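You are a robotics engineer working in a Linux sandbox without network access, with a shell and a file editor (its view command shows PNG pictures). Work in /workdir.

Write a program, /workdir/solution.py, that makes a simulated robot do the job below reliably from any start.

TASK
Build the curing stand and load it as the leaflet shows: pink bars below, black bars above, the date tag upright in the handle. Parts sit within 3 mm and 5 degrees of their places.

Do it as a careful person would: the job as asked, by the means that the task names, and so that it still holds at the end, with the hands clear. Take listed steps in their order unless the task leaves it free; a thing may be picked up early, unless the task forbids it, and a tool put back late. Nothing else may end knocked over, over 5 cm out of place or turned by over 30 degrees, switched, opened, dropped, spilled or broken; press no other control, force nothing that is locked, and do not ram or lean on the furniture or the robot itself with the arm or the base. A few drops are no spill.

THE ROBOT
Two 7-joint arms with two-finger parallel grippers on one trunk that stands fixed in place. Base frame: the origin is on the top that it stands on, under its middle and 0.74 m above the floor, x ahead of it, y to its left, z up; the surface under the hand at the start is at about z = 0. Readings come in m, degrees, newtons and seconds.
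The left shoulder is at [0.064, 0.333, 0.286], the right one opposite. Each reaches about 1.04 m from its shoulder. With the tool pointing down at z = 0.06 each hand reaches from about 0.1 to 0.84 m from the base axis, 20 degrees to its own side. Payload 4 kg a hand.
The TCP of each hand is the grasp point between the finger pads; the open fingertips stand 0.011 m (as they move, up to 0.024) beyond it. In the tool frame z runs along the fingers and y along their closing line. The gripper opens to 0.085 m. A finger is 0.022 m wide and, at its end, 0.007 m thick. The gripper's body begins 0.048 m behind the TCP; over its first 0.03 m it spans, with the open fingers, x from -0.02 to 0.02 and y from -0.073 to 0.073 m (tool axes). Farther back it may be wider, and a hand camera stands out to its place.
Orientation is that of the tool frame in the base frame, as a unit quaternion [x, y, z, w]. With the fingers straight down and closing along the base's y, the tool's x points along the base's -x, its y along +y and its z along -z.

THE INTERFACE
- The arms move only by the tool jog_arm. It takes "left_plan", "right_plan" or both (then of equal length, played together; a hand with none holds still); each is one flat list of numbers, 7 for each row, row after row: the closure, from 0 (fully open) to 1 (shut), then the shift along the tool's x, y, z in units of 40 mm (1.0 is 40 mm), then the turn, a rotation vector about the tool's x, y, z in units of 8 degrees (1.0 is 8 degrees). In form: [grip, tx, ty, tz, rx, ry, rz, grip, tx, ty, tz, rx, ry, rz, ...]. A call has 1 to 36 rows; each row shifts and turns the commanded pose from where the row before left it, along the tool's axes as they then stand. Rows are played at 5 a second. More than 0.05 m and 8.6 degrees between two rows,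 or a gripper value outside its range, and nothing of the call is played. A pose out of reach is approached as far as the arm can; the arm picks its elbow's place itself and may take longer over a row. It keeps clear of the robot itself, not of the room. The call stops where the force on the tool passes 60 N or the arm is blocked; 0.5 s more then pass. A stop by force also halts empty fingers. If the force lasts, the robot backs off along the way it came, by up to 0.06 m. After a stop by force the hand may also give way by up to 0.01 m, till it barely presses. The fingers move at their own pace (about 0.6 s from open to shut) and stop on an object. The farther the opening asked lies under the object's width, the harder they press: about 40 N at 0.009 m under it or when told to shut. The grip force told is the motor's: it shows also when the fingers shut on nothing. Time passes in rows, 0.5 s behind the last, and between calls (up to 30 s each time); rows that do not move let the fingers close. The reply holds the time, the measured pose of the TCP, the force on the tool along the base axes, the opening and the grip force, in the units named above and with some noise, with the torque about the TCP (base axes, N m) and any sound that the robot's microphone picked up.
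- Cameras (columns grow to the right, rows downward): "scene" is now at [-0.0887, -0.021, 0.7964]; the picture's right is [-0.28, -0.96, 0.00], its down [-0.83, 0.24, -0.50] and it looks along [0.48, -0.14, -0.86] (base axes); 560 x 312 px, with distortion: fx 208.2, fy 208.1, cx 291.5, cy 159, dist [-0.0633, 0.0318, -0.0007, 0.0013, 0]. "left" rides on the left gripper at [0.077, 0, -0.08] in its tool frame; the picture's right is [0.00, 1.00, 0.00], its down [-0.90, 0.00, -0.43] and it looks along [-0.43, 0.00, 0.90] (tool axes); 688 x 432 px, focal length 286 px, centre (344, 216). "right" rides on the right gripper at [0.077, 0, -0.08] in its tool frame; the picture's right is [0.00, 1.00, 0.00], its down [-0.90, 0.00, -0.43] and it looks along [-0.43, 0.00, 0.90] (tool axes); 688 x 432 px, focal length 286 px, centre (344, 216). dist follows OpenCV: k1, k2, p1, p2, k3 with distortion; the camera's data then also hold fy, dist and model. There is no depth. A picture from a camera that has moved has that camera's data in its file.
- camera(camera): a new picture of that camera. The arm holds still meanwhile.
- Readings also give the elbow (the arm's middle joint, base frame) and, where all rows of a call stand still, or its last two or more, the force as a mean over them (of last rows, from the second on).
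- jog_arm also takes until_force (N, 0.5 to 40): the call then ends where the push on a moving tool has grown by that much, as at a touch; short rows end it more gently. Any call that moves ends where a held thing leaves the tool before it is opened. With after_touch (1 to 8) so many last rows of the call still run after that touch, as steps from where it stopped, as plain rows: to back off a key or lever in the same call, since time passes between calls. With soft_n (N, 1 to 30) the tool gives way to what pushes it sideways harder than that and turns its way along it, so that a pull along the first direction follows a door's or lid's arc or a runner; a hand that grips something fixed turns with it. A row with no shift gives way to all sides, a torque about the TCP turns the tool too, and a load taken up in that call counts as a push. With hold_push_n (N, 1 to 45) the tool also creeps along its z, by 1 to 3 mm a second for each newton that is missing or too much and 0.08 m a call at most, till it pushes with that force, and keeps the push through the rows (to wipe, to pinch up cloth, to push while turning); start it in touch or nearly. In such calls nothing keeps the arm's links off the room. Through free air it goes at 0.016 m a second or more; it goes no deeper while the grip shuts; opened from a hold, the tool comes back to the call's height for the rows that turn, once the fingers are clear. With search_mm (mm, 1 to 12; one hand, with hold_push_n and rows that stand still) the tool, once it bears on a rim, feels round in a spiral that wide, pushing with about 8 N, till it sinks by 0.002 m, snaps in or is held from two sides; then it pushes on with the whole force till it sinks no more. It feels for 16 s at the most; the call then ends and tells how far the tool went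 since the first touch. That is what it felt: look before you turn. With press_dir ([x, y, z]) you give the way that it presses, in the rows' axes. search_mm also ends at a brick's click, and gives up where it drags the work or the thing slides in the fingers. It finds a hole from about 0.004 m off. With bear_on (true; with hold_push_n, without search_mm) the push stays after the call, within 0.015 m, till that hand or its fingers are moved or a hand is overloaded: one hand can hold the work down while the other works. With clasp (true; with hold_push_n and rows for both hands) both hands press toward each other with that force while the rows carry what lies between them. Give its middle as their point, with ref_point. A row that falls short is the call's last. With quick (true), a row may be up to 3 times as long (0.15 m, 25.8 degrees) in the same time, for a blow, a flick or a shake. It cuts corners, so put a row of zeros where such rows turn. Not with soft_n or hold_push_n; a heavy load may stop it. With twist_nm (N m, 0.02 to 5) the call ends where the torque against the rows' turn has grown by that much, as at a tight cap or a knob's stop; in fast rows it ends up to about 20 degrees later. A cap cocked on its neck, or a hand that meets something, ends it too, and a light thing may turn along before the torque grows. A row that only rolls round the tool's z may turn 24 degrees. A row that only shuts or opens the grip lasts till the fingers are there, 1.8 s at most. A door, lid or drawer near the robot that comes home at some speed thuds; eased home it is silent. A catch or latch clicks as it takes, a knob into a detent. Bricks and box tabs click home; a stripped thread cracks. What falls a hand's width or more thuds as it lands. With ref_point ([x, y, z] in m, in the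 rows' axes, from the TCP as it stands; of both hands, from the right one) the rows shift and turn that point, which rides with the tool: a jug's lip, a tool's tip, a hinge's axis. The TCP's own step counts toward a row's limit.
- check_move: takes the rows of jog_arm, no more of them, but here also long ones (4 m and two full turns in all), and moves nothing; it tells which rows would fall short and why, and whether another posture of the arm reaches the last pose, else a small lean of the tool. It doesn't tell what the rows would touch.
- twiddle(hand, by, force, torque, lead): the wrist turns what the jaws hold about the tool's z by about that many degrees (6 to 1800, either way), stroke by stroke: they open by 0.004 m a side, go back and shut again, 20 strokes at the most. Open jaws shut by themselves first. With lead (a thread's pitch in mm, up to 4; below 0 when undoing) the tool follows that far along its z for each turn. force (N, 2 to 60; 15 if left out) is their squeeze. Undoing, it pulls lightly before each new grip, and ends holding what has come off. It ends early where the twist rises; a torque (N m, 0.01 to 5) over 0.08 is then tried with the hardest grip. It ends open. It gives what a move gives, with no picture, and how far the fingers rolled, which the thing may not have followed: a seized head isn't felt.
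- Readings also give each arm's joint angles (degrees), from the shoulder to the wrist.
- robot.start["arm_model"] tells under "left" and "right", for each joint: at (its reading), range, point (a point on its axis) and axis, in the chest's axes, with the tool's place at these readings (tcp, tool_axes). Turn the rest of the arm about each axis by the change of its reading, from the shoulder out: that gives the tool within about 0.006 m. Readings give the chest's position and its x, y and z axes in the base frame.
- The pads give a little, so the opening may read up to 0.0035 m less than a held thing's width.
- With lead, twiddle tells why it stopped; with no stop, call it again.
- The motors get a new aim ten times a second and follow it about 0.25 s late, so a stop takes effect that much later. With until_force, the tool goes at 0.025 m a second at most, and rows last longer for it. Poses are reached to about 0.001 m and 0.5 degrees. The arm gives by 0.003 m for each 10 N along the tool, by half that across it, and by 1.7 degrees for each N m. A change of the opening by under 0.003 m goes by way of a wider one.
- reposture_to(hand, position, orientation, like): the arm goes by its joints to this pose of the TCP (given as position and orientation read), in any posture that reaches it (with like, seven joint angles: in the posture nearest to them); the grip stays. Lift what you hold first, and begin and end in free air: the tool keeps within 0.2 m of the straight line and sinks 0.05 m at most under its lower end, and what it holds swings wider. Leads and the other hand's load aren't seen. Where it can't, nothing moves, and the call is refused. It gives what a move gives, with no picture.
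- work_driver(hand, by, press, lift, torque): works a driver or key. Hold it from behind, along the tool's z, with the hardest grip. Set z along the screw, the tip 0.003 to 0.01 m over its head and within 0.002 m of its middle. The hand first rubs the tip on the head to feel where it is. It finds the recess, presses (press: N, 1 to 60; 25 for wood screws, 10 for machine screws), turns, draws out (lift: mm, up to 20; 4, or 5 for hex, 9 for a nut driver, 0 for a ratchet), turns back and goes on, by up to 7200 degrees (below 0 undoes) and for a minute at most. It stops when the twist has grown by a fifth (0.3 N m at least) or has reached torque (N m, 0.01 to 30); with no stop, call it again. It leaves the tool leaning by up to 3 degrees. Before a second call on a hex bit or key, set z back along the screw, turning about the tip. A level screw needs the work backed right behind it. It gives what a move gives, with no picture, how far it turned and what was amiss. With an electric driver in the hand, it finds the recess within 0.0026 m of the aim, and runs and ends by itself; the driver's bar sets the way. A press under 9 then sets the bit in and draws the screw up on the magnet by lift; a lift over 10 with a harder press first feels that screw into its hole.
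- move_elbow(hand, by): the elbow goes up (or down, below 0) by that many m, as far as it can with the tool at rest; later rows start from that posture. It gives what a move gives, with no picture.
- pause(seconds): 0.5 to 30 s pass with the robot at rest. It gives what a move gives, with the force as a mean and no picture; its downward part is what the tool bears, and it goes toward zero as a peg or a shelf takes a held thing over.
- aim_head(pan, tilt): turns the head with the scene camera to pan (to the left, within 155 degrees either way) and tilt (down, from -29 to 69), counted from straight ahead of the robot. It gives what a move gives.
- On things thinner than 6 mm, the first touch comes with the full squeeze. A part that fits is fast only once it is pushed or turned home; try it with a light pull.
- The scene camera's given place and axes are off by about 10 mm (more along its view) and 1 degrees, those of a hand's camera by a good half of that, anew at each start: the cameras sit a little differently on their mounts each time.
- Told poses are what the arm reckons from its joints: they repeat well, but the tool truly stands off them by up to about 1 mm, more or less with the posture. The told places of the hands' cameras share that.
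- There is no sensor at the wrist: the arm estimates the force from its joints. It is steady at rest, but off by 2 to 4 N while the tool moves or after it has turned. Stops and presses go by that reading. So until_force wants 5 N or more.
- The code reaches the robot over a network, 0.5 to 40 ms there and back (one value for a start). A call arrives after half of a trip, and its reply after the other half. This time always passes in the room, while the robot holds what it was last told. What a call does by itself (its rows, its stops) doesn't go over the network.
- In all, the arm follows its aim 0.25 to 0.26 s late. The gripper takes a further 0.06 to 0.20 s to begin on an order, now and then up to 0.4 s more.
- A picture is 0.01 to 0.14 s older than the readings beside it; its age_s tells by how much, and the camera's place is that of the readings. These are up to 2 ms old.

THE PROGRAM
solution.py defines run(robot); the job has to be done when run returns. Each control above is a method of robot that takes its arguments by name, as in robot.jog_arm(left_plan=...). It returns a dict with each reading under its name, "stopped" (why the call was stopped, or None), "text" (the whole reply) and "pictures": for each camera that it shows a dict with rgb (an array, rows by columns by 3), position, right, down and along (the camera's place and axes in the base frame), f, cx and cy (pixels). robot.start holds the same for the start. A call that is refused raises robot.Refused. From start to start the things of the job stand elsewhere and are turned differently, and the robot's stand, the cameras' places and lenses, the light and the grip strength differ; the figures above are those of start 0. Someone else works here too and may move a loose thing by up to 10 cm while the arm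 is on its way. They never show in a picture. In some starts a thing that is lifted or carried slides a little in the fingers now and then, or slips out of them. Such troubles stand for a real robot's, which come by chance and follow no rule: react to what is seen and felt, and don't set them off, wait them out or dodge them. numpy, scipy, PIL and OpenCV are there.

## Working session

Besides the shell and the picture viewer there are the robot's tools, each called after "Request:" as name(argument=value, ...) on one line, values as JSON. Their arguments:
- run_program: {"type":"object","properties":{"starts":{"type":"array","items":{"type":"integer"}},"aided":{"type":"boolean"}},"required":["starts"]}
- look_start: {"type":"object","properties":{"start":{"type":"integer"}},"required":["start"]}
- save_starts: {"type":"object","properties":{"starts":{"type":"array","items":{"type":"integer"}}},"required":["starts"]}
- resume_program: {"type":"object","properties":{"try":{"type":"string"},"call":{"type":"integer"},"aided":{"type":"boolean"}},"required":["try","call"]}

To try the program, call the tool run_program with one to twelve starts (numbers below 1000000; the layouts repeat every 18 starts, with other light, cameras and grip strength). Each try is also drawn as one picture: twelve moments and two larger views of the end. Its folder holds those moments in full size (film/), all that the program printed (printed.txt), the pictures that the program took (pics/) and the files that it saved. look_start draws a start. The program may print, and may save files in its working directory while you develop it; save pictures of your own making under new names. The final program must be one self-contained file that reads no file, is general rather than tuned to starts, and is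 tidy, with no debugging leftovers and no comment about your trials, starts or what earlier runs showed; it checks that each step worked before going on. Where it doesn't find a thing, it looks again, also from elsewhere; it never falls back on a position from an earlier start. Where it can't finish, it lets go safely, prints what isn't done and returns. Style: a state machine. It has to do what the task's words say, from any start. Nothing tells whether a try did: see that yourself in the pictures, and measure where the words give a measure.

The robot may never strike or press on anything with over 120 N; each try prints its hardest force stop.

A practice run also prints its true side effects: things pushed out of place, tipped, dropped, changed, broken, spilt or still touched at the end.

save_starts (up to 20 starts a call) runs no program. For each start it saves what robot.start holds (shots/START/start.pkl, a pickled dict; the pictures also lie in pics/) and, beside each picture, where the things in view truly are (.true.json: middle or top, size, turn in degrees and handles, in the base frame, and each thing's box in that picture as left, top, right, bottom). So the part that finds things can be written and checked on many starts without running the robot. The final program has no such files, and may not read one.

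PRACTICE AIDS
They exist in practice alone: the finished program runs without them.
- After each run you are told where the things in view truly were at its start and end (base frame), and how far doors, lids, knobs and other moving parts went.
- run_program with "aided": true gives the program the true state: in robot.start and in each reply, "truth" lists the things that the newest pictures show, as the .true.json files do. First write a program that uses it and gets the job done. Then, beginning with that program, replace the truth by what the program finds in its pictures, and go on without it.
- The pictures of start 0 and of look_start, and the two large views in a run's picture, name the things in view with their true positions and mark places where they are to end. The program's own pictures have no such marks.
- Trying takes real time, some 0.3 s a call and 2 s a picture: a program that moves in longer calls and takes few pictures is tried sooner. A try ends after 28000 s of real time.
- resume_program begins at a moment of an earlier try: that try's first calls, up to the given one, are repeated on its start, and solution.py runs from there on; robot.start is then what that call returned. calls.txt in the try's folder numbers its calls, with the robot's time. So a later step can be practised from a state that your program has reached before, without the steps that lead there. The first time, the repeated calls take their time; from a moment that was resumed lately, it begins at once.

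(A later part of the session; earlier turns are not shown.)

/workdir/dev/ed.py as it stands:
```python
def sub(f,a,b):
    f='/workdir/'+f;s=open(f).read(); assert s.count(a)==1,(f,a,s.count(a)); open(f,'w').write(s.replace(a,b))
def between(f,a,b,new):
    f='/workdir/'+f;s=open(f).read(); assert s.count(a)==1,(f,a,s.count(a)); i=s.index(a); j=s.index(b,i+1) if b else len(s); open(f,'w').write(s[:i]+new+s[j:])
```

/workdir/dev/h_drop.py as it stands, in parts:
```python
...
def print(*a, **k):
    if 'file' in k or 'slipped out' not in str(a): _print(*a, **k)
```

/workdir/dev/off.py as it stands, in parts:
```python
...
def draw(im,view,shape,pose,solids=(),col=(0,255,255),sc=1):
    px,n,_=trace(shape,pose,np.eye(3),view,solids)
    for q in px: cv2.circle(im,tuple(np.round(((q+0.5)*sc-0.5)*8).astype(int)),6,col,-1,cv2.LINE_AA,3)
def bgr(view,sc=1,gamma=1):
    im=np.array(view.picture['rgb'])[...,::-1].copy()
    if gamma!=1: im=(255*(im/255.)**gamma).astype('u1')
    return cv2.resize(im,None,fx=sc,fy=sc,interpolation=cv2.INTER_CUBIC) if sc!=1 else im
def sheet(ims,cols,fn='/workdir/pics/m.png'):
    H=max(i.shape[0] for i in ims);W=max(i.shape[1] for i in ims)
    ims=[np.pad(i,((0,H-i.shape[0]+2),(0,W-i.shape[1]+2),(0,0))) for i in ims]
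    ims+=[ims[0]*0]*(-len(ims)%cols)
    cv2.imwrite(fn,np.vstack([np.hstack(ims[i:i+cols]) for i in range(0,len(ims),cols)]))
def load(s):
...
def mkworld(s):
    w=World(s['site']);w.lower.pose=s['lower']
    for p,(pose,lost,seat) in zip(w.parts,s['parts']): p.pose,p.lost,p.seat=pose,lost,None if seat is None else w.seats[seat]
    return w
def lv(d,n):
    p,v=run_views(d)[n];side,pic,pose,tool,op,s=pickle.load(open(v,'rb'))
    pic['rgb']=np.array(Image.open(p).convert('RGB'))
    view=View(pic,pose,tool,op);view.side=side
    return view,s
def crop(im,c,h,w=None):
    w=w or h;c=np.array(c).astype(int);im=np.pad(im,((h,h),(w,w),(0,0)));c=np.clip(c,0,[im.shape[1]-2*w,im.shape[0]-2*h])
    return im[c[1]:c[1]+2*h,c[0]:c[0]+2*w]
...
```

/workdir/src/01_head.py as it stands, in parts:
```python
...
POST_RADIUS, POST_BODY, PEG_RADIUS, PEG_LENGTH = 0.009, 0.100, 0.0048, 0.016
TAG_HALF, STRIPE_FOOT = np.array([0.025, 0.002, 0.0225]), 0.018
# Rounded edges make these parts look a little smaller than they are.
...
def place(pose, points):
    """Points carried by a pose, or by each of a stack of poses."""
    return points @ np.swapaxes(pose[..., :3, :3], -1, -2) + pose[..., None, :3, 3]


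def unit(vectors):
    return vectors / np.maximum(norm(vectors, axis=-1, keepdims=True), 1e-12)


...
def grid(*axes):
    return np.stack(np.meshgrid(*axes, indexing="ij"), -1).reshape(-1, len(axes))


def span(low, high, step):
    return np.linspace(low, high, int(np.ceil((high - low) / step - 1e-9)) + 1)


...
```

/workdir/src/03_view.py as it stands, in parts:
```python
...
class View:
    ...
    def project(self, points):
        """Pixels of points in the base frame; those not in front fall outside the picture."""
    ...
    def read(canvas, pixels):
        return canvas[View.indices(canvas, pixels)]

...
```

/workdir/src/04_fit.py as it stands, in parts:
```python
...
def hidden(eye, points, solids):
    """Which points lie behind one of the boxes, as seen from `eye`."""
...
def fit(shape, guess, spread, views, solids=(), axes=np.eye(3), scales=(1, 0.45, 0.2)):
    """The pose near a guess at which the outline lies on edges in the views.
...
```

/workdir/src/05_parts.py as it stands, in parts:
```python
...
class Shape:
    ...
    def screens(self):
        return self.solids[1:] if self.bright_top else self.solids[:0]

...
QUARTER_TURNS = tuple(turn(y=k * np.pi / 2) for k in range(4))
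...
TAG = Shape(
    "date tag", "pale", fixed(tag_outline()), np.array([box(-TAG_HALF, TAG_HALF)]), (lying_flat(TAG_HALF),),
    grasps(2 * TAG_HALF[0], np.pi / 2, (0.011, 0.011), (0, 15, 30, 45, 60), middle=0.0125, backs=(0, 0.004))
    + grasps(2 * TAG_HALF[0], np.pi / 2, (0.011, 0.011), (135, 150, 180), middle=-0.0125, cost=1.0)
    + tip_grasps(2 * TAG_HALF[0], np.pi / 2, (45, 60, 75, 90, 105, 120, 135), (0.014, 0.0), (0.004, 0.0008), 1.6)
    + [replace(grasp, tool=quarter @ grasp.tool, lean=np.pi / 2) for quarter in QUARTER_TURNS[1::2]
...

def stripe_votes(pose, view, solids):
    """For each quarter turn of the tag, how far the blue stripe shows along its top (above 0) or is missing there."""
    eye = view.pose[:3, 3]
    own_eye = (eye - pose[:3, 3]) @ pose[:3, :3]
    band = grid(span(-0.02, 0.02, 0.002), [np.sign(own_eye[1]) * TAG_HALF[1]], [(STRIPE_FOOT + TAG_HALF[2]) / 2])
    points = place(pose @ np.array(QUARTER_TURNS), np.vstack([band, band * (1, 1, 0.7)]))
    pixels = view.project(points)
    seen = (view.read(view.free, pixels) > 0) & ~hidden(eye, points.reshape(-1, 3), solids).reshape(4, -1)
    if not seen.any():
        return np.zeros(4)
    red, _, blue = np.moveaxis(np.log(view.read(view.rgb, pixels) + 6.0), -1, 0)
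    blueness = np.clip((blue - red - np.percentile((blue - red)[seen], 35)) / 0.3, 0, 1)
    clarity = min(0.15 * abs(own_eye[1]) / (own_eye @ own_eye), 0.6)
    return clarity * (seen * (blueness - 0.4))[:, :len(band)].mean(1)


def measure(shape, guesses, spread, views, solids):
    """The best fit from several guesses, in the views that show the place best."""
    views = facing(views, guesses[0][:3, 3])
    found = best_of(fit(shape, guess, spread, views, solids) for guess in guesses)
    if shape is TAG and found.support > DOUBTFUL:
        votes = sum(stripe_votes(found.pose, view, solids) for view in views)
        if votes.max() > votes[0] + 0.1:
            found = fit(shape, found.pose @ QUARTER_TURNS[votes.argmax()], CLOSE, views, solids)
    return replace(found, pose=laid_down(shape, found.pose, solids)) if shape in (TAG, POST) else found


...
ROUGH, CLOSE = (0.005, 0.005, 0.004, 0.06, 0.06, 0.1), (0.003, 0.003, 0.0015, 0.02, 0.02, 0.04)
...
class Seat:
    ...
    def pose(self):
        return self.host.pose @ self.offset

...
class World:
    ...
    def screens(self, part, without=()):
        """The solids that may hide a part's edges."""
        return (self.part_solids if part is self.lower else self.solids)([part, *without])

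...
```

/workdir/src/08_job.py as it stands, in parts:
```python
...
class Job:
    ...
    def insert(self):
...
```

```bash
cd /workdir && cat src/08_job.py
```

```text
# ------------------------------------------------------------------------------- the job

class State(Enum):
    PREPARE = auto()
    SURVEY = auto()
    SEARCH = auto()
    EXAMINE = auto()
    CHOOSE = auto()
    MAKE_ROOM = auto()
    DRAG = auto()
    APPROACH = auto()
    GRASP = auto()
    CARRY = auto()
    ALIGN = auto()
    INSERT = auto()
    RELEASE = auto()
    CHECK = auto()
    INSPECT = auto()
    RECOVER = auto()
    REROUTE = auto()
    FINISH = auto()
    DONE = auto()


# Camera stations of the left arm in the site frame: x, y, z and heading; the right arm mirrors them.
OVERVIEWS = ((-0.06, 0.52, 0.36, 45), (0.07, 0.38, 0.36, 0), (-0.02, 0.30, 0.36, -90), (-0.12, 0.20, 0.36, 0))
CLOSE_UPS = ((-0.01, 0.0, 0.20, 0), (-0.03, 0.01, 0.20, -90), (-0.03, 0.04, 0.20, 70))
# How far under a part's width the fingers are told to close, and how far an arm gives outward as it pushes down.
SQUEEZE, SPLAY = 0.011, 0.0004
# Where to feel for an opening that a part has missed, along and across the fingers.
FEELERS = ((0, 0), (0.0011, 0), (-0.0011, 0), (0, 0), (0, 0.001), (0, -0.001), (0.0024, 0), (-0.0024, 0))
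# The light force that tells that the fingertips touch something.
TOUCH = 7.0
MOST_SETBACKS, MOST_SHIFTS, FEW_SEARCHES, MOST_SEARCHES = 30, 8, 3, 12


class Job:
    """The state machine.  Each state is a method that returns the next state."""

    def __init__(self, robot):
        self.robot, self.readings = robot, dict(robot.start)
        self.arms = [Arm(robot, side, self.readings) for side in ("left", "right")]
        self.arm = self.world = self.part = self.move = self.pull = self.held = self.goal = None
        self.failures, self.views, self.stuck = Counter(), [], []
        self.setbacks = self.searches = self.misses = self.reroutes = 0
        self.surveyed = False

    def run(self, state=State.PREPARE):
        while state is not State.DONE:
            try:
                state = getattr(self, state.name.lower())()
            except (Setback, self.robot.Refused) as setback:
                print(f"{state.name.lower()}: {setback}")
                self.setbacks += 1
                if state is State.FINISH:
                    return
                state = State.RECOVER if self.setbacks < MOST_SETBACKS else State.FINISH

    # moving about

    def airspace(self):
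        return self.arm.airspace(self.world, None if self.held is None else self.part)

    def load(self):
        return empty_hand() if self.held is None else full_hand(self.part.shape, self.move.grasp.width, self.held)

    def above(self, tool, relief, margin):
        """The lowest pose at or straight above a tool pose that is clear of the relief."""
        return shift(z=relief.rise(place(tool, self.load()), margin)) @ tool

    def way(self, goal):
        """Legs that lead straight up, across to above the goal, and down as far as the air is surely free."""
        def price(route):
            cost, tools = route
            return cost + (0.0 if self.held is None else 0.02 * self.world.peril(tools[:, :3, 3]).sum())

        relief = self.airspace()
        for margin in (0.016, 0.008, 0.002):
            routes = list(self.arm.routes(self.arm.aim, goal, relief, self.load(), margin))
            if routes:
                _, across = min(routes, key=price)
                return across[:1], across[1:], [self.above(goal, relief, margin)]
        return None

    def travel(self, goal):
        legs = self.way(goal)
        if not legs:
            raise Setback(f"the {self.arm.side} arm finds no way")
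        self.arm.follow(*legs)
        self.arm.raise_elbow()
        self.mind_grip()

    def park(self):
        self.travel(self.arm.home())
        if self.arm.tangled():
            self.arm.reposture(self.arm.home())

    def use(self, arm):
        """Park the working arm unless it is this one."""
        if self.arm not in (None, arm):
            self.park()
        self.arm = arm

    def gripping(self):
        width = self.move.grasp.width
        return abs(self.arm.width() - width) < min(0.005, 0.6 * width)

    def mind_grip(self):
        if self.held is not None and not self.gripping():
            raise Setback(f"the {self.part.shape.name} has slipped out of the fingers")

    # looking

    def look_from(self, stations, sway=0.0, lift=0.0):
        """Pictures from stations in the site frame, all turned by `sway` and raised by `lift`."""
        side = self.arm.outward
        return self.look_with([self.world.site @ shift(x, side * y, z + lift) @ turn(z=side * yaw * DEG + sway) @ TOOL_DOWN
                               for x, y, z, yaw in stations])

    def look_around(self, point, height, sway=0.0):
        """Pictures of a point from three sides, with the tool at a height over the table."""
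        azimuth, radius = self.arm.polar(shift(*point) @ TOOL_DOWN)[:2]
        azimuth, radius = np.clip(azimuth, -100 * DEG, 100 * DEG), np.clip(radius, 0.25, 0.58)
        return self.look_with([self.arm.from_polar(azimuth, radius, height, 0, 0, roll + sway) for roll in (-1.8, 0, 1.8)])

    def handiest(self, point):
        """The arms, the one that is better placed for a point first."""
        return sorted(self.arms, key=lambda arm: abs(norm(arm.shoulder[:2] - point[:2]) - 0.38) + 0.1 * (arm is not self.arm))

    def look_with(self, tools):
        """Pictures with the tool at those of the poses that the arm can get to."""
        views = []
        for tool in map(self.arm.leaned, tools):
            if self.way(tool):
                self.travel(tool)
                views.append(self.arm.look())
        return views

    def look_at(self, tool, pose):
        """A picture of the part at a pose, with open fingers, from above and behind a grasp."""
        arm, relief, solids = self.arm, self.airspace(), self.world.screens(self.part)

        def merit(station):
            view = View(arm.picture, station @ arm.mount, station)
            return (min(visible_share(self.part.shape, pose, view, solids), 0.8) - 2 * norm(station[:3, 3] - tool[:3, 3])
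                    - (arm.slack(station) < 0) - 5 * (self.way(station) is None))

        self.travel(max((self.above(shift(z=0.045) @ tool @ shift(z=-back), relief, 0.002)
                         for back in (0, 0.04, 0.08, 0.12)), key=merit))
        if arm.closure:
            arm.set_opening(FULL_OPENING)
        return arm.look()

    def measure_host(self, view, pose):
        """Measure the deck of the present seat anew, beside the part at a pose."""
        host = self.move.seat.host
        solids = self.world.screens(host, [self.part]) + carry(pose, self.part.shape.solids)
        found = fit(host.shape, host.pose, DECK_PLAY, [view], solids)
        if found.support > SURE and found.count > 40:
            host.pose = found.pose

    def measure_held(self, view):
        """Measure how the part sits in the fingers; returns whether it shows well enough."""
        shape, solids = self.part.shape, self.world.screens(self.part)

        def best_from(guesses, **options):
            return best_of(fit(shape, view.tool @ held, IN_HAND, [view], solids, view.tool[:3, :3], **options)
                           for held in guesses)

        found = best_from([self.held, inv(self.move.grasp.tool)], scales=())
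        slides = [shift(x, 0, z) @ turn(y=tilt) @ self.held
                  for x, z, tilt in product((-0.008, 0.008), (-0.002, 0.01), (-0.15, 0, 0.15))]
        slid = best_from([self.held] + (slides if found.support < SURE else []))
        if slid.support > SURE and slid.merit > found.merit + 0.06:
            found = slid
        if found.support > DOUBTFUL:
            self.held = inv(view.tool) @ found.pose
        return found.support > DOUBTFUL or found.count < 25

    def sight(self):
        """The tool pose that seats the held part, from one picture of both the part and the deck."""
        view = self.arm.look()
        self.measure_held(view)
        self.measure_host(view, view.tool @ self.held)
        return self.move.seat.pose @ inv(self.held)

    def adopt(self, moves):
        """Take on the cheapest of the moves that exist; returns whether there was one."""
        self.move = min(filter(None, moves), key=lambda move: move.cost + 0.7 * (move.arm is not self.arm), default=None)
        self.part = self.move.part if self.move else self.part
        return self.move is not None

    def planner(self, part, without=()):
        return Planner(self.world, self.arms, part, self.failures, without)

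    def plan_for(self, parts):
        """Take on the best move that brings one of the parts toward a seat, with the fewest regrasps."""
        return any(self.adopt(self.planner(part).toward_seat(stages) for part in parts) for stages in range(3))

    def blockers(self, wanted):
        """The fewest of the loose parts near some poses that have to go for a stuck part to reach a seat."""
        def nearness(part):
            return min(gap(part.pose, pose)[0] for pose in wanted)

        near = sorted((part for part in self.world.known(self.stuck) if not part.seat and nearness(part) < 0.22), key=nearness)
        for without in [[part] for part in near[:5]] + [near[:count] for count in range(2, len(near) + 1)]:
            if any(self.planner(part, without).toward_seat(stages) for stages in range(3) for part in self.stuck):
                return without
        return []

    # states

    def prepare(self):
        for arm in self.arms:
            arm.withdraw()
        for arm in self.arms:
            arm.reposture(arm.home())
        for pan, tilt in ((0, 62), (20, 55), (-20, 55)):
            self.robot.aim_head(pan=pan, tilt=tilt)
            picture = self.robot.camera(camera="scene")["pictures"]["scene"]
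            score, site = find_site(View(picture, camera_pose(picture)))
            if score > 0.7:
                self.world = World(site)
                return State.SURVEY
        raise Setback("the board with the lower deck is not in sight")

    def survey(self):
        views = []
        for arm in self.arms:
            self.use(arm)
            sway = 0.3 * np.sin(2 * self.setbacks)
            overviews, close_ups = self.look_from(OVERVIEWS, sway), self.look_from(CLOSE_UPS, sway)
            arm.mount, site = calibrate(close_ups + overviews, self.world.site)
            views += [view.remounted(arm.mount) for view in overviews + close_ups]
            self.world = World(site, views)
        self.world.locate(views)
        self.surveyed = True
        return State.CHOOSE

    def search(self):
        """Look for the lost parts: where the first was last seen, then over both halves of the table."""
        world, (lap, stage) = self.world, divmod(self.searches, 3)
        spot, sway = world.lost()[0].pose[:3, 3] + 0.7 * world.lost()[0].pushed, 0.6 * np.sin(2 * lap)
        self.searches += 1
        if stage == 0:
            self.use(self.handiest(spot)[0])
            self.views, seen = [], self.look_around(spot, 0.25, sway)
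        else:
            self.use(self.handiest(spot)[0] if stage == 1 else next(arm for arm in self.arms if arm is not self.arm))
            seen = self.look_from(OVERVIEWS, sway)
        self.views += seen
        world.refresh(seen, world.known())
        if self.views:
            world.locate(self.views)
        return State.EXAMINE if world.lost() and self.views else State.CHOOSE

    def examine(self):
        """Take a close look wherever the pictures hint at a lost part that has tumbled."""
        world = self.world
        for shape in [part.shape for part in world.lost()]:
            pose = world.suspect(shape, self.views)
            if pose is not None:
                self.use(self.handiest(pose[:3, 3])[0])
                views = self.look_around(pose[:3, 3], pose[2, 3] + 0.14, 0.3)
                found = world.weigh(shape, pose @ np.array(shape.lookalikes), TUMBLED, views)
                if found.support > SURE:
                    world.recognise(shape, found)
                else:
                    world.examined.append(pose)
                world.refresh(views, world.known())
                self.views += views
        return State.CHOOSE

    def choose(self):
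        world, self.move = self.world, None
        seats = world.next_seats()
        if not seats:
            return State.FINISH
        loose = world.due()
        if world.lost() and self.searches < (FEW_SEARCHES if loose else MOST_SEARCHES):
            return State.SEARCH
        fallen = [part for part in loose if self.failures[part] and self.failures[part, State.MAKE_ROOM] < MOST_SHIFTS]
        self.stuck = fallen or loose
        if self.plan_for(self.stuck):
            return State.APPROACH
        if any(self.failures[part, State.MAKE_ROOM] < MOST_SHIFTS for part in self.stuck):
            return State.MAKE_ROOM
        print(f"a {seats[0].shape.name} " + ("cannot be taken to its place" if loose else "is nowhere to be seen"))
        return State.FINISH

    def make_room(self):
        """Clear away what blocks the parts that are stuck; a part that cannot be taken is dragged."""
        world = self.world
        wanted = [thing.pose for thing in self.stuck + world.next_seats()]
        self.failures.update((part, State.MAKE_ROOM) for part in self.stuck)
        for part in self.blockers(wanted) + self.stuck:
            planner = self.planner(part)
            if (part in world.due() and part not in self.stuck and self.plan_for([part])
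                    or self.adopt([planner.aside(planner.picks(part.pose), wanted, 0.15)])):
                return State.APPROACH
            self.part, self.pull = part, None if part is world.upper else planner.drag()
            if self.pull:
                return State.DRAG
        self.failures.update({(part, State.MAKE_ROOM): MOST_SHIFTS for part in self.stuck})
        return State.CHOOSE

    def drag(self):
        """Shift a part with the shut fingertips; afterwards it has to be found anew."""
        arm, part, tool, way = self.pull.arm, self.part, self.pull.tool, self.pull.way
        self.use(arm)
        self.travel(tool)
        self.world.dragged.append((part.pose, self.pull))
        part.lost, self.searches = True, 0
        arm.set_opening(0.0)
        arm.follow([shift(z=0.015) @ tool], stride=0.02)
        touched = arm.lower(shift(z=-0.014 * self.pull.on_top) @ tool, 0.002, TOUCH)
        if bool(touched) != self.pull.on_top:
            raise Setback(f"the fingertips did not come to bear on the {part.shape.name}")
        if touched:
            arm.rub(way, TOUCH)
        else:
            arm.jog(arm.rows([[shift(*way) @ tool]], 0.005), until_force=2 * TOUCH)
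        part.pushed = (arm.aim - tool)[:3, 3] * (1, 1, 0)
        arm.follow([shift(z=0.04) @ arm.aim], stride=0.01)
        self.travel(arm.aim)
        arm.set_opening(FULL_OPENING)
        return State.CHOOSE

    def approach(self):
        world, part, move = self.world, self.part, self.move
        self.use(move.arm)
        view = self.look_at(move.start @ move.grasp.tool, move.start)
        found = measure(part.shape, [move.start], CLOSE, [view], world.screens(part))
        if part.shape in BARS:
            found.support *= colouring(part.shape, found.pose, [view], world.screens(part))
        if found.support < SURE:
            raise Setback(f"the {part.shape.name} is not where it was")
        distance, angle = gap(move.start, found.pose)
        part.pose = move.start = found.pose
        world.refresh([view], [other for other in world.known([part]) if not other.seat])
        if world.lost() and self.searches < FEW_SEARCHES or distance > 0.004 or angle > 4 * DEG:
            return State.CHOOSE
        return State.GRASP

    def grasp(self):
        arm, part, move = self.arm, self.part, self.move
        tool, relief = move.start @ move.grasp.tool, Relief(self.world.solids([part]))
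        opening = max((round(min(tight_opening(move.grasp) + extra, FULL_OPENING), 4) for extra in (0, 0.004, 0.008, 0.014)),
                      key=lambda width: min(relief.room(hand_in_place(tool[None], width))[0], 0.006) + 0.3 * width)
        tips, slant = place(tool, np.vstack(finger_solids(opening)))[:, 2].min(), way_out(tool)
        depth = max(place(move.start, part.shape.points)[:, 2].max() - tips, 0.0) + 0.008
        entry = shift(*slant * depth / slant[2]) @ tool
        self.travel(entry)
        arm.set_opening(opening)
        arm.follow([entry], stride=0.02)
        if arm.lower(tool, 0.005, 12, slant=slant):
            raise Setback(f"the fingers met something on their way to the {part.shape.name}")
        if move.grasp.groping:
            arm.set_opening(tight_opening(move.grasp))
            arm.lower(shift(z=-0.006) @ tool, 0.0015, TOUCH)
        arm.set_opening(move.grasp.width - SQUEEZE)
        stray = step_between(np.eye(4), inv(tool) @ arm.tool()) * (1, 0, 1, 0, 1, 0)
        self.held = inv(move.grasp.tool @ nudge(np.eye(4), stray))
        part.seat, self.reroutes = None, 0
        if not self.gripping() or not (self.measure_held(arm.look()) or self.failures[part] > 1):
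            arm.set_opening(opening)
            raise Setback(f"the fingers did not get hold of the {part.shape.name}")
        lifted = shift(z=0.03) @ arm.aim
        arm.follow([lifted], [shift(*self.world.way_from_under(part)) @ lifted], stride=0.008)
        self.mind_grip()
        return State.CARRY

    def carry(self):
        seat = self.move.seat
        self.travel(shift(z=seat.depth + 0.025) @ seat.pose @ inv(self.held))
        self.misses = 0
        return State.ALIGN

    def align(self):
        arm, seat = self.arm, self.move.seat
        goal, relief = self.sight(), Relief(self.world.solids([self.part]))
        if np.isinf(awkwardness(arm, shift(z=seat.leeway) @ goal[None], self.move.grasp, relief)):
            raise Setback(f"the {self.part.shape.name} has slid too far in the fingers")
        near = shift(z=seat.depth + 0.012) @ goal
        arm.follow([make_pose(near[:3, :3], np.r_[near[:2, 3], arm.aim[2, 3]])], [near], stride=0.02)
        self.mind_grip()
        goal = self.sight()
        along, across = FEELERS[self.misses]
        inward = unit((arm.shoulder - goal[:3, 3]) * (1, 1, 0))
        self.goal = shift(*along * np.cross(goal[:3, 1], UP) + across * goal[:3, 1] + SPLAY * inward) @ goal
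        return State.INSERT

    def insert(self):
        arm, seat, push = self.arm, self.move.seat, self.part.shape.push
        beyond = 0.002 + 0.0003 * push
        halts = beyond + seat.depth + np.array([0.008, 0.005, 0.002] if seat.depth else [0.005])
        arm.lower(shift(z=-beyond) @ self.goal, 0.0025, push, halts)
        self.mind_grip()
        if arm.tool()[2, 3] - self.goal[2, 3] < seat.leeway + (0.003 if self.misses > 2 else 0.002):
            view = arm.look()
            self.measure_held(view)
            if not seat.depth or seat.holds(view.tool @ self.held, within=0.005):
                return State.RELEASE
        arm.follow([shift(z=seat.depth + 0.02) @ self.goal], stride=0.008)
        self.misses += 1
        if self.misses == (len(FEELERS) if seat.depth else 2):
            raise Setback(f"the {self.part.shape.name} does not go into its place")
        return State.ALIGN

    def release(self):
        arm, part, move = self.arm, self.part, self.move
        arm.set_opening(tight_opening(move.grasp))
        self.held, part.pose = None, move.seat.pose
        arm.follow([shift(z=0.04) @ arm.aim], stride=0.01)
        return State.CHECK

    def check(self):
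        world, part = self.world, self.part
        view = self.look_at(part.pose @ self.move.grasp.tool, part.pose)
        self.measure_host(view, part.pose)
        found = measure(part.shape, [self.move.seat.pose], CLOSE, [view], world.screens(part))
        if found.support < SURE:
            raise Setback(f"the {part.shape.name} is not where it was put")
        world.settle(part, found.pose)
        world.refresh([view], world.known([part]))
        self.searches = 0
        more_to_come = any(seat.shape is part.shape for seat in world.empty_seats())
        as_planned = not self.reroutes and (part.seat or not self.move.seat.depth)
        return State.CHOOSE if more_to_come and as_planned else State.INSPECT

    def inspect(self):
        """Look the stand over from several sides; what does not sit right is put in anew."""
        self.move = None
        self.world.audit(self.look_from(CLOSE_UPS, lift=0.11 if self.world.upper.pose[2, 3] > POST_BODY else 0.02))
        return State.CHOOSE

    def recover(self):
        if self.world is None:
            return State.PREPARE
        arm, part, move = self.arm, self.part, self.move
        if move:
            self.failures.update([part, (part, move.arm, move.grasp)])
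            if self.held is not None and not self.gripping():
                part.pose, self.held = arm.tool() @ self.held, None
            if self.held is None:
                part.lost, part.seat, self.move, self.searches = True, None, None, 0
        arm.aim = arm.tool()
        arm.follow([self.above(arm.aim, self.airspace(), 0.002)], stride=0.02)
        if arm.tangled():
            arm.withdraw()
            arm.reposture(arm.home())
        if self.held is not None:
            return State.REROUTE
        arm.set_opening(FULL_OPENING)
        return State.CHOOSE if self.surveyed else State.SURVEY

    def reroute(self):
        """Find another place for the part in the hand: a seat at first, then somewhere to take it anew."""
        world, part, move = self.world, self.part, self.move
        self.reroutes += 1
        planner = self.planner(part)
        grasp = replace(move.grasp, tool=inv(self.held))
        picks, seats = [replace(move, grasp=grasp, start=move.arm.aim @ self.held)], world.next_seats()
        if self.reroutes == 1 and part.shape is seats[0].shape and grasp.lean < part.shape.steepest:
            others = [seat for seat in planner.variants(seats) if gap(seat.pose, move.seat.pose)[0] > 0.03]
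            self.move = planner.first_passable(planner.deliveries(picks, others)) or move
        if self.move is move and self.reroutes < 4:
            self.move = planner.aside(picks, [move.seat.pose], 0.03) or move
        if self.move is not move:
            return State.CARRY
        self.put_down()
        raise Setback(f"had to put the {part.shape.name} down")

    def put_down(self):
        """Lower the held part onto open ground, or else where the hand is, and let go of it."""
        arm, part = self.arm, self.part
        spots = self.planner(part).spots(part.shape.rests[-1][2][0])
        for spot in sorted(spots, key=lambda spot: norm(spot.pose[:3, 3] - arm.aim[:3, 3])):
            goal = shift(*(spot.pose - arm.aim @ self.held)[:2, 3]) @ arm.aim
            if self.way(goal):
                self.travel(goal)
                break
        arm.lower(shift(z=-0.005 - place(arm.aim, self.load())[:, 2].min()) @ arm.aim, 0.004, 8)
        arm.set_opening(tight_opening(self.move.grasp))

    def finish(self):
        if self.held is not None and self.gripping():
            self.put_down()
        self.held = None
        missing = Counter(seat.shape.name for seat in self.world.empty_seats()) if self.world else {}
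        print("not in place: " + ", ".join(f"{count} x {name}" for name, count in missing.items()) if missing else "done")
        if self.arm:
            self.park()
        return State.DONE


def run(robot):
    Job(robot).run()
```

```bash
cd /workdir/dev && cat > t_x.py <<'E'
from off import *
L=[('032_start38',446),('037_start47',480),('032_start37',540),('037_start54',483),('038_start20',461),('038_start20',502)]
ims=[]
for d,n in L:
    v,s=lv(d,n);w=mkworld(s);P=w.parts[1].pose;so=w.screens(w.parts[1])
    f=fit(TAG,P,CLOSE,[v],so)
    print(d,n,f.support,stripe_votes(f.pose,v,so))
    sc=3
    im=bgr(v,sc);c=v.project(f.pose[:3,3])*sc
    ims.append(crop(im,c,130,170).copy())
    draw(im,v,TAG,f.pose,so,sc=sc,col=(0,0,255))
    ims.append(crop(im,c,130,170))
sheet(ims,4)
E
python t_x.py
```

```text
032_start38 446 0.6065876613673714 [-0.12  0.05  0.    0.01]
037_start47 480 0.5879531508945042 [-0.09 -0.04  0.   -0.05]
032_start37 540 0.6272681353878355 [-0.08 -0.01  0.    0.01]
037_start54 483 0.6115387747241505 [-0.06 -0.07  0.   -0.06]
038_start20 461 0.6670011416748622 [-0.23 -0.17  0.22 -0.17]
038_start20 502 0.6518920922912985 [-0.12 -0.08  0.   -0.1 ]
```

View /workdir/pics/m.png

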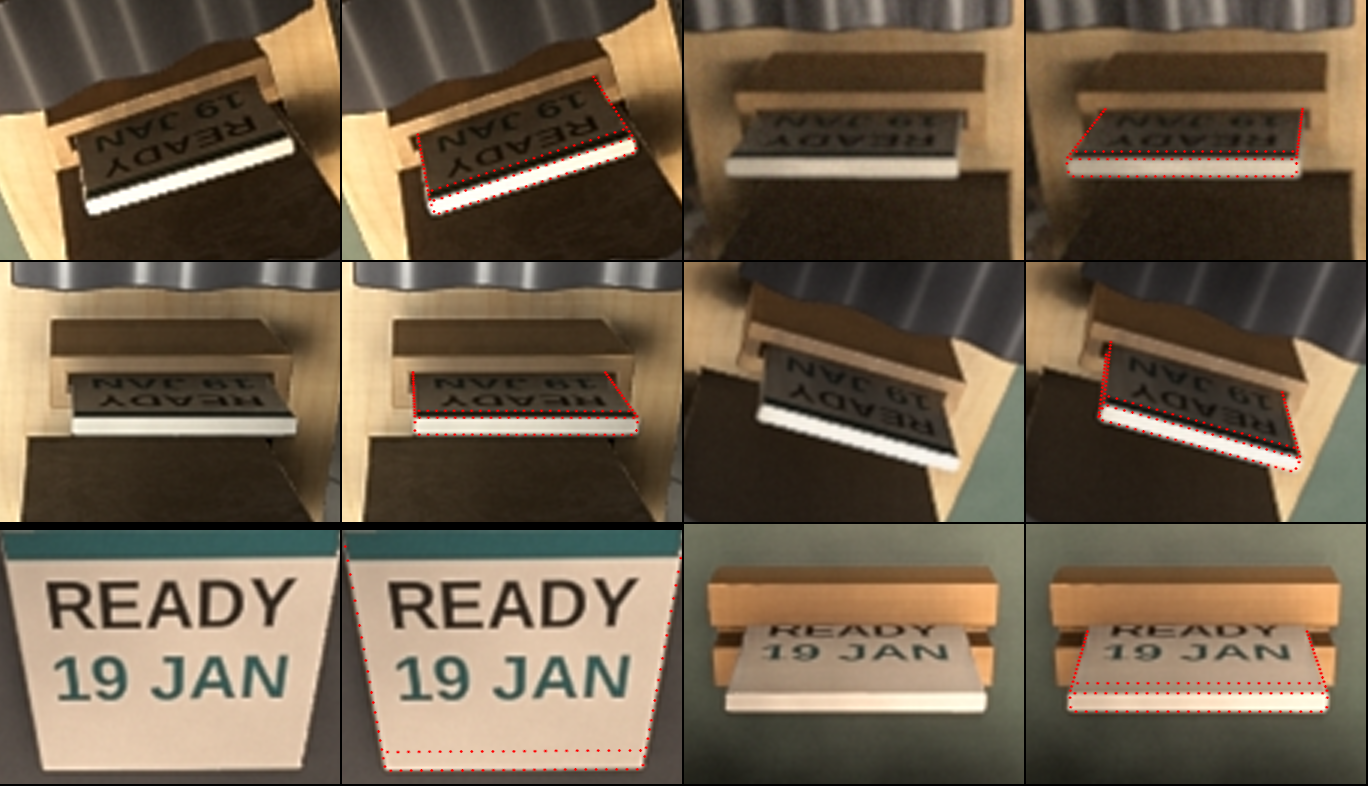

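```bash
cd /workdir && python - <<'E'
import sys; sys.path.insert(0,'dev')
from ed import *
between('src/05_parts.py','def stripe_votes(','def measure(shape','''def print_match(pose, view, solids):
    """For each quarter turn of the tag, how well a view shows its print: a dark stripe with writing under it."""
    eye, steps = view.pose[:3, 3], span(-0.021, 0.021, 0.0015)
    own_eye = (eye - pose[:3, 3]) @ pose[:3, :3]
    face = grid(steps, [np.sign(own_eye[1]) * TAG_HALF[1]], steps)
    pixels = view.project(place(pose, face))
    seen = (view.read(view.free, pixels) > 0) & ~hidden(eye, place(pose, face), solids)
    if not seen.any():
        return np.zeros(4)
    red = view.read(view.rgb, pixels[seen])[:, 0] + 6.0
    ink = np.clip((1 - red / np.percentile(red, 80)) / 0.6, 0, 1)
    heights = place(inv(QUARTER_TURNS), face[seen])[..., 2]
    expected = np.interp(heights, (WRITING_FOOT - 0.002, WRITING_FOOT, STRIPE_FOOT - 0.002, STRIPE_FOOT), (0, 0.35, 0.35, 0.85))
    clarity = min(0.25 * abs(own_eye[1]) / (own_eye @ own_eye), 1.0)
    return -clarity * ((ink - expected) ** 2).sum(1) / len(face)


''')
sub('src/01_head.py','TAG_HALF, STRIPE_FOOT = np.array([0.025, 0.002, 0.0225]), 0.018','TAG_HALF, STRIPE_FOOT, WRITING_FOOT = np.array([0.025, 0.002, 0.0225]), 0.018, -0.005')
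sub('src/05_parts.py','sum(stripe_votes(','sum(print_match(')
E
grep -n "def print_match" -A24 src/05_parts.py | tail -12; ls -la /tmp/stripe*; cd dev; cat > t_x.py <<'E'
from off import *
v,s=lv('038_start20',461);w=mkworld(s);P=w.parts[1].pose;so=w.screens(w.parts[1])
f=fit(TAG,P@QUARTER_TURNS[2],CLOSE,[v],so);print(f.support)
eye=(v.pose[:3,3]-f.pose[:3,3])@f.pose[:3,:3]
zs=np.arange(0.0235,-0.024,-0.001)
for z in zs:
    pts=grid(np.arange(-.021,.0211,.0005),[np.sign(eye[1])*0.002],[z])
    r=v.read(v.rgb,v.project(place(f.pose,pts)))[:,0]+6.
    print('%.1f:%.2f'%(z*1e3,np.clip((1-r/235)/.6,0,1).mean()),end=' ')
E
python t_x.py
```

```text
356-    clarity = min(0.25 * abs(own_eye[1]) / (own_eye @ own_eye), 1.0)
357-    return -clarity * ((ink - expected) ** 2).sum(1) / len(face)
358-
359-
360-def measure(shape, guesses, spread, views, solids):
361-    """The best fit from several guesses, in the views that show the place best."""
362-    views = facing(views, guesses[0][:3, 3])
363-    found = best_of(fit(shape, guess, spread, views, solids) for guess in guesses)
364-    if shape is TAG and found.support > DOUBTFUL:
365-        votes = sum(print_match(found.pose, view, solids) for view in views)
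366-        if votes.max() > votes[0] + 0.1:
367-            found = fit(shape, found.pose @ QUARTER_TURNS[votes.argmax()], CLOSE, views, solids)
-rw-r--r-- 1 agent agent 54178 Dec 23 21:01 /tmp/stripe24.pkl
-rw-r--r-- 1 agent agent 77186 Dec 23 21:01 /tmp/stripe33.pkl
0.8941825584910815
23.5:1.00 22.5:1.00 21.5:1.00 20.5:1.00 19.5:1.00 18.5:1.00 17.5:0.18 16.5:0.11 15.5:0.10 14.5:0.53 13.5:0.54 12.5:0.41 11.5:0.45 10.5:0.49 9.5:0.43 8.5:0.36 7.5:0.51 6.5:0.07 5.5:0.08 4.5:0.08 3.5:0.07 2.5:0.07 1.5:0.39 0.5:0.44 -0.5:0.40 -1.5:0.39 -2.5:0.41 -3.5:0.45 -4.5:0.39 -5.5:0.52 -6.5:0.24 -7.5:0.03 -8.5:0.04 -9.5:0.03 -10.5:0.03 -11.5:0.03 -12.5:0.02 -13.5:0.02 -14.5:0.02 -15.5:0.02 -16.5:0.02 -17.5:0.02 -18.5:0.02 -19.5:0.01 -20.5:0.01 -21.5:0.00 -22.5:0.68 -23.5:1.00 
```

```bash
cd /workdir && sed -i 's/0.018, -0.005$/0.018, -0.006/' src/01_head.py && cd dev && cat > t_x.py <<'E'
from off import *
rows=pickle.load(open('/tmp/stripe24.pkl','rb'))+pickle.load(open('/tmp/stripe33.pkl','rb'))
import functools
run_views=functools.lru_cache(None)(run_views)
import off; off.run_views=run_views
out=[]
for d,n,P,*_ in rows:
    v,s=lv(d,n);w=mkworld(s);so=w.screens(w.parts[1])
    m=print_match(P,v,so);out.append((m[1:].max()-m[0],d,n,m.argmax(),P[2,3],P[2,2]))
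out.sort(key=lambda r:-r[0])
for r in out[:30]: print('%.4f %s %d k%d z%.3f up%.2f'%r)
print(np.percentile([r[0] for r in out],[1,10,25,50,75,90])*1000)
pickle.dump(out,open('/tmp/pm.pkl','wb'))
E
time python t_x.py
```

```text
0.1976 038_start20 461 k2 z0.003 up-0.00
0.1126 031_start4 1065 k2 z0.023 up1.00
0.0852 031_start4 1094 k2 z0.196 up1.00
0.0629 031_start4 1100 k2 z0.196 up1.00
0.0568 038_start20 502 k2 z0.036 up1.00
0.0458 031_start4 1098 k2 z0.196 up1.00
0.0255 025_start2 1264 k2 z0.036 up1.00
0.0222 038_start30 682 k2 z0.196 up1.00
0.0177 025_start7 331 k2 z0.035 up1.00
0.0168 037_start48 400 k2 z0.197 up1.00
0.0150 036_start13 688 k3 z0.011 up0.00
0.0138 025_start1 210 k2 z0.036 up1.00
0.0138 037_start48 402 k2 z0.197 up1.00
0.0135 033_start14 683 k2 z0.036 up1.00
0.0134 033_start16 134 k2 z0.035 up1.00
0.0130 025_start5 171 k2 z0.035 up1.00
0.0120 036_start13 741 k2 z0.036 up1.00
0.0116 033_start9 482 k2 z0.035 up1.00
0.0116 038_start20 490 k2 z0.036 up1.00
0.0112 032_start42 468 k1 z0.196 up1.00
0.0109 033_start10 184 k2 z0.036 up1.00
0.0101 025_start7 325 k2 z0.035 up1.00
0.0092 038_start21 715 k2 z0.036 up1.00
0.0088 038_start25 680 k2 z0.197 up1.00
0.0084 025_start2 955 k2 z0.036 up1.00
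0.0084 032_start41 170 k2 z0.035 up1.00
0.0084 035_start17 841 k2 z0.196 up1.00
0.0080 033_start10 190 k2 z0.036 up1.00
0.0076 032_start37 209 k2 z0.036 up1.00
0.0075 025_start5 270 k2 z0.035 up1.00
[-127.91  -58.3   -37.32  -19.72   -0.31    5.13]
real	0m5.475s
user	0m5.499s
sys	0m0.100s
```

```bash
cd /workdir/dev && cat > t_x.py <<'E'
from off import *
rows=pickle.load(open('/tmp/stripe24.pkl','rb'))+pickle.load(open('/tmp/stripe33.pkl','rb'))
PP={(r[0],r[1]):r[2] for r in rows}
out=pickle.load(open('/tmp/pm.pkl','rb'))
ims=[]
for r in out[1:2]+out[6:21]:
    d,n=r[1:3];v,s=lv(d,n);w=mkworld(s);so=w.screens(w.parts[1]);P=PP[d,n]
    sc=3
    im=bgr(v,sc,0.7);c=v.project(P[:3,3])*sc
    draw(im,v,TAG,P,so,sc=sc,col=(0,0,255))
    im=crop(im,c,110,160).copy();cv2.putText(im,'%s:%d %.3f'%(d[:3]+d[9:],n,r[0]),(2,14),0,0.5,(0,255,255))
    ims.append(im)
sheet(ims,4)
E
python t_x.py
```

```text
(no output)
```

View /workdir/pics/m.png

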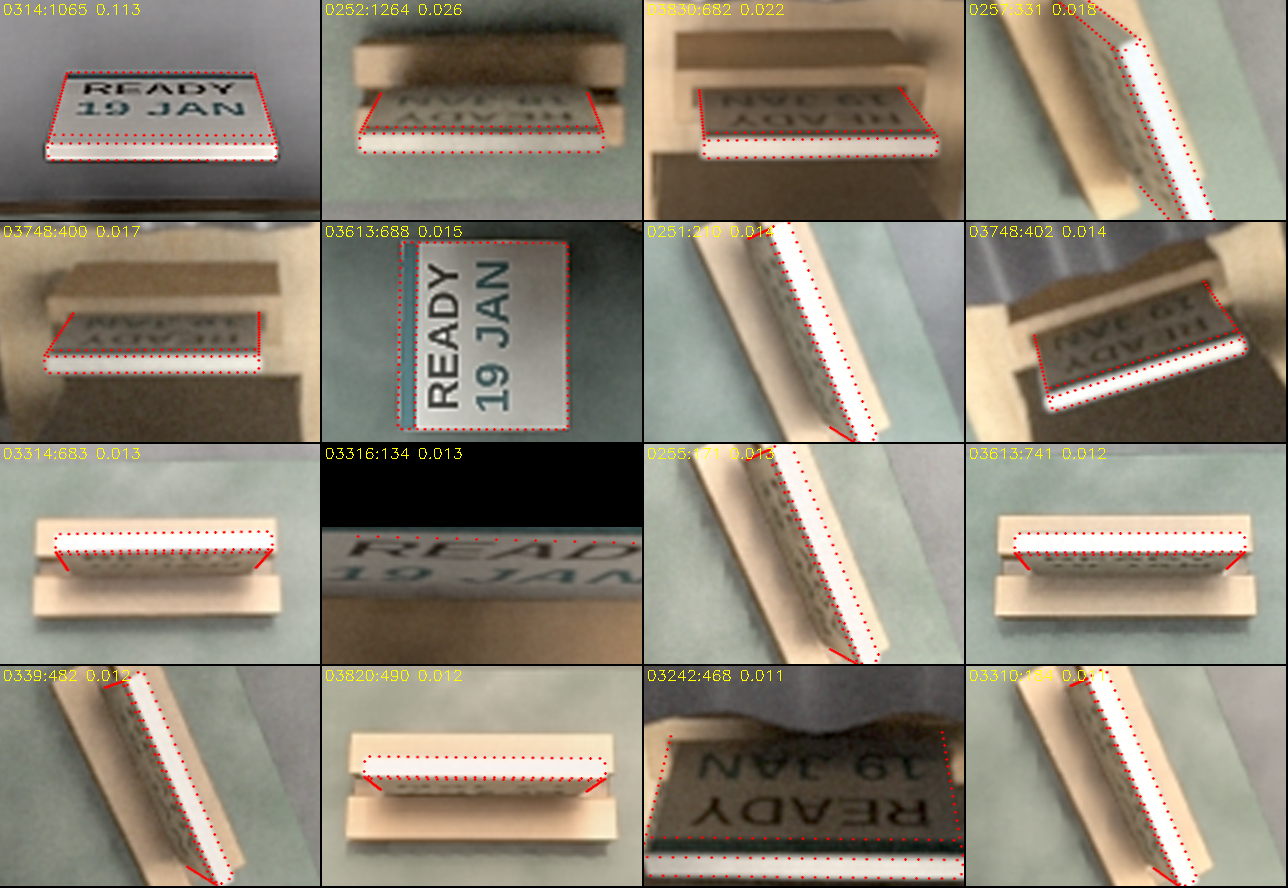

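```bash
cd /workdir && python - <<'E'
import sys; sys.path.insert(0,'dev')
from ed import *
between('src/05_parts.py','def print_match(','def measure(shape','''def print_match(pose, view, solids):
    """For each quarter turn of the tag, how well a view shows its print: a dark stripe with writing under it."""
    eye, steps = view.pose[:3, 3], span(-0.021, 0.021, 0.0015)
    own_eye = (eye - pose[:3, 3]) @ pose[:3, :3]
    face = grid(steps, [np.sign(own_eye[1]) * TAG_HALF[1]], steps)
    pixels = view.project(place(pose, face))
    seen = (view.read(view.free, pixels) > 0) & ~hidden(eye, place(pose, face), solids)
    if seen.mean() < 0.3:
        return np.zeros(4)
    red = (view.read(view.rgb, pixels)[:, 0] * seen + 6.0).reshape(len(steps), -1)
    ink = np.minimum(1 - red / cv2.dilate(red, np.ones((9, 9))), 0.6).ravel()[seen]
    expected = np.interp(place(inv(QUARTER_TURNS), face[seen])[..., 2], *TAG_INK)
    stripe_pixels = view.focal[0] * (TAG_HALF[2] - STRIPE_FOOT) * abs(own_eye[1]) / (own_eye @ own_eye)
    match = unit(expected - expected.mean(1, keepdims=True)) @ unit(ink - ink.mean())
    return match * seen.mean() * np.clip(stripe_pixels / 3 - 0.4, 0, 1)


''')
sub('src/01_head.py','TAG_HALF, STRIPE_FOOT, WRITING_FOOT = np.array([0.025, 0.002, 0.0225]), 0.018, -0.006','''TAG_HALF, STRIPE_FOOT = np.array([0.025, 0.002, 0.0225]), 0.018
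# Heights on the tag, and how much ink there is: none at the foot, then writing, then the stripe.
TAG_INK = (-0.008, -0.006, 0.016, STRIPE_FOOT), (0.0, 0.4, 0.4, 1.0)''')
E
cd dev; cat > t_pm.py <<'E'
from off import *
rows=pickle.load(open('/tmp/stripe24.pkl','rb'))+pickle.load(open('/tmp/stripe33.pkl','rb'))
import functools
run_views=functools.lru_cache(None)(run_views)
import off; off.run_views=run_views
out=[]
for d,n,P,*_ in rows:
    v,s=lv(d,n);w=mkworld(s);so=w.screens(w.parts[1])
    m=print_match(P,v,so);out.append((m[1:].max()-m[0],d,n,m.argmax(),P[2,3],P[2,2]))
out.sort(key=lambda r:-r[0])
for r in out[:22]: print('%.4f %s %d k%d z%.3f up%.2f'%r)
print(np.percentile([r[0] for r in out],[1,10,25,50,75,90])*1000)
pickle.dump(out,open('/tmp/pm.pkl','wb'))
E
python t_pm.py
```

```text
0.9811 038_start20 461 k2 z0.003 up-0.00
0.7023 031_start4 1094 k2 z0.196 up1.00
0.5352 031_start4 1100 k2 z0.196 up1.00
0.4705 031_start4 1065 k2 z0.023 up1.00
0.3510 038_start20 502 k2 z0.036 up1.00
0.2338 031_start4 1098 k2 z0.196 up1.00
0.0577 032_start37 540 k2 z0.196 up1.00
0.0471 038_start25 682 k2 z0.196 up1.00
0.0376 033_start16 134 k2 z0.035 up1.00
0.0372 032_start42 499 k2 z0.196 up1.00
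0.0353 025_start2 1264 k2 z0.036 up1.00
0.0314 032_start41 424 k2 z0.196 up1.00
0.0224 032_start41 420 k2 z0.196 up1.00
0.0170 038_start33 750 k2 z0.196 up1.00
0.0149 037_start50 746 k2 z0.196 up1.00
0.0130 034_start16 693 k2 z0.197 up1.00
0.0115 037_start48 396 k2 z0.197 up1.00
0.0000 024_start12 83 k0 z0.035 up1.00
0.0000 024_start12 89 k0 z0.036 up1.00
-0.0000 024_start8 139 k0 z0.036 up1.00
0.0000 025_start0 337 k0 z0.035 up1.00
-0.0000 025_start1 210 k0 z0.036 up1.00
[-730.19 -435.48 -205.71 -103.75   -4.09    0.  ]
```

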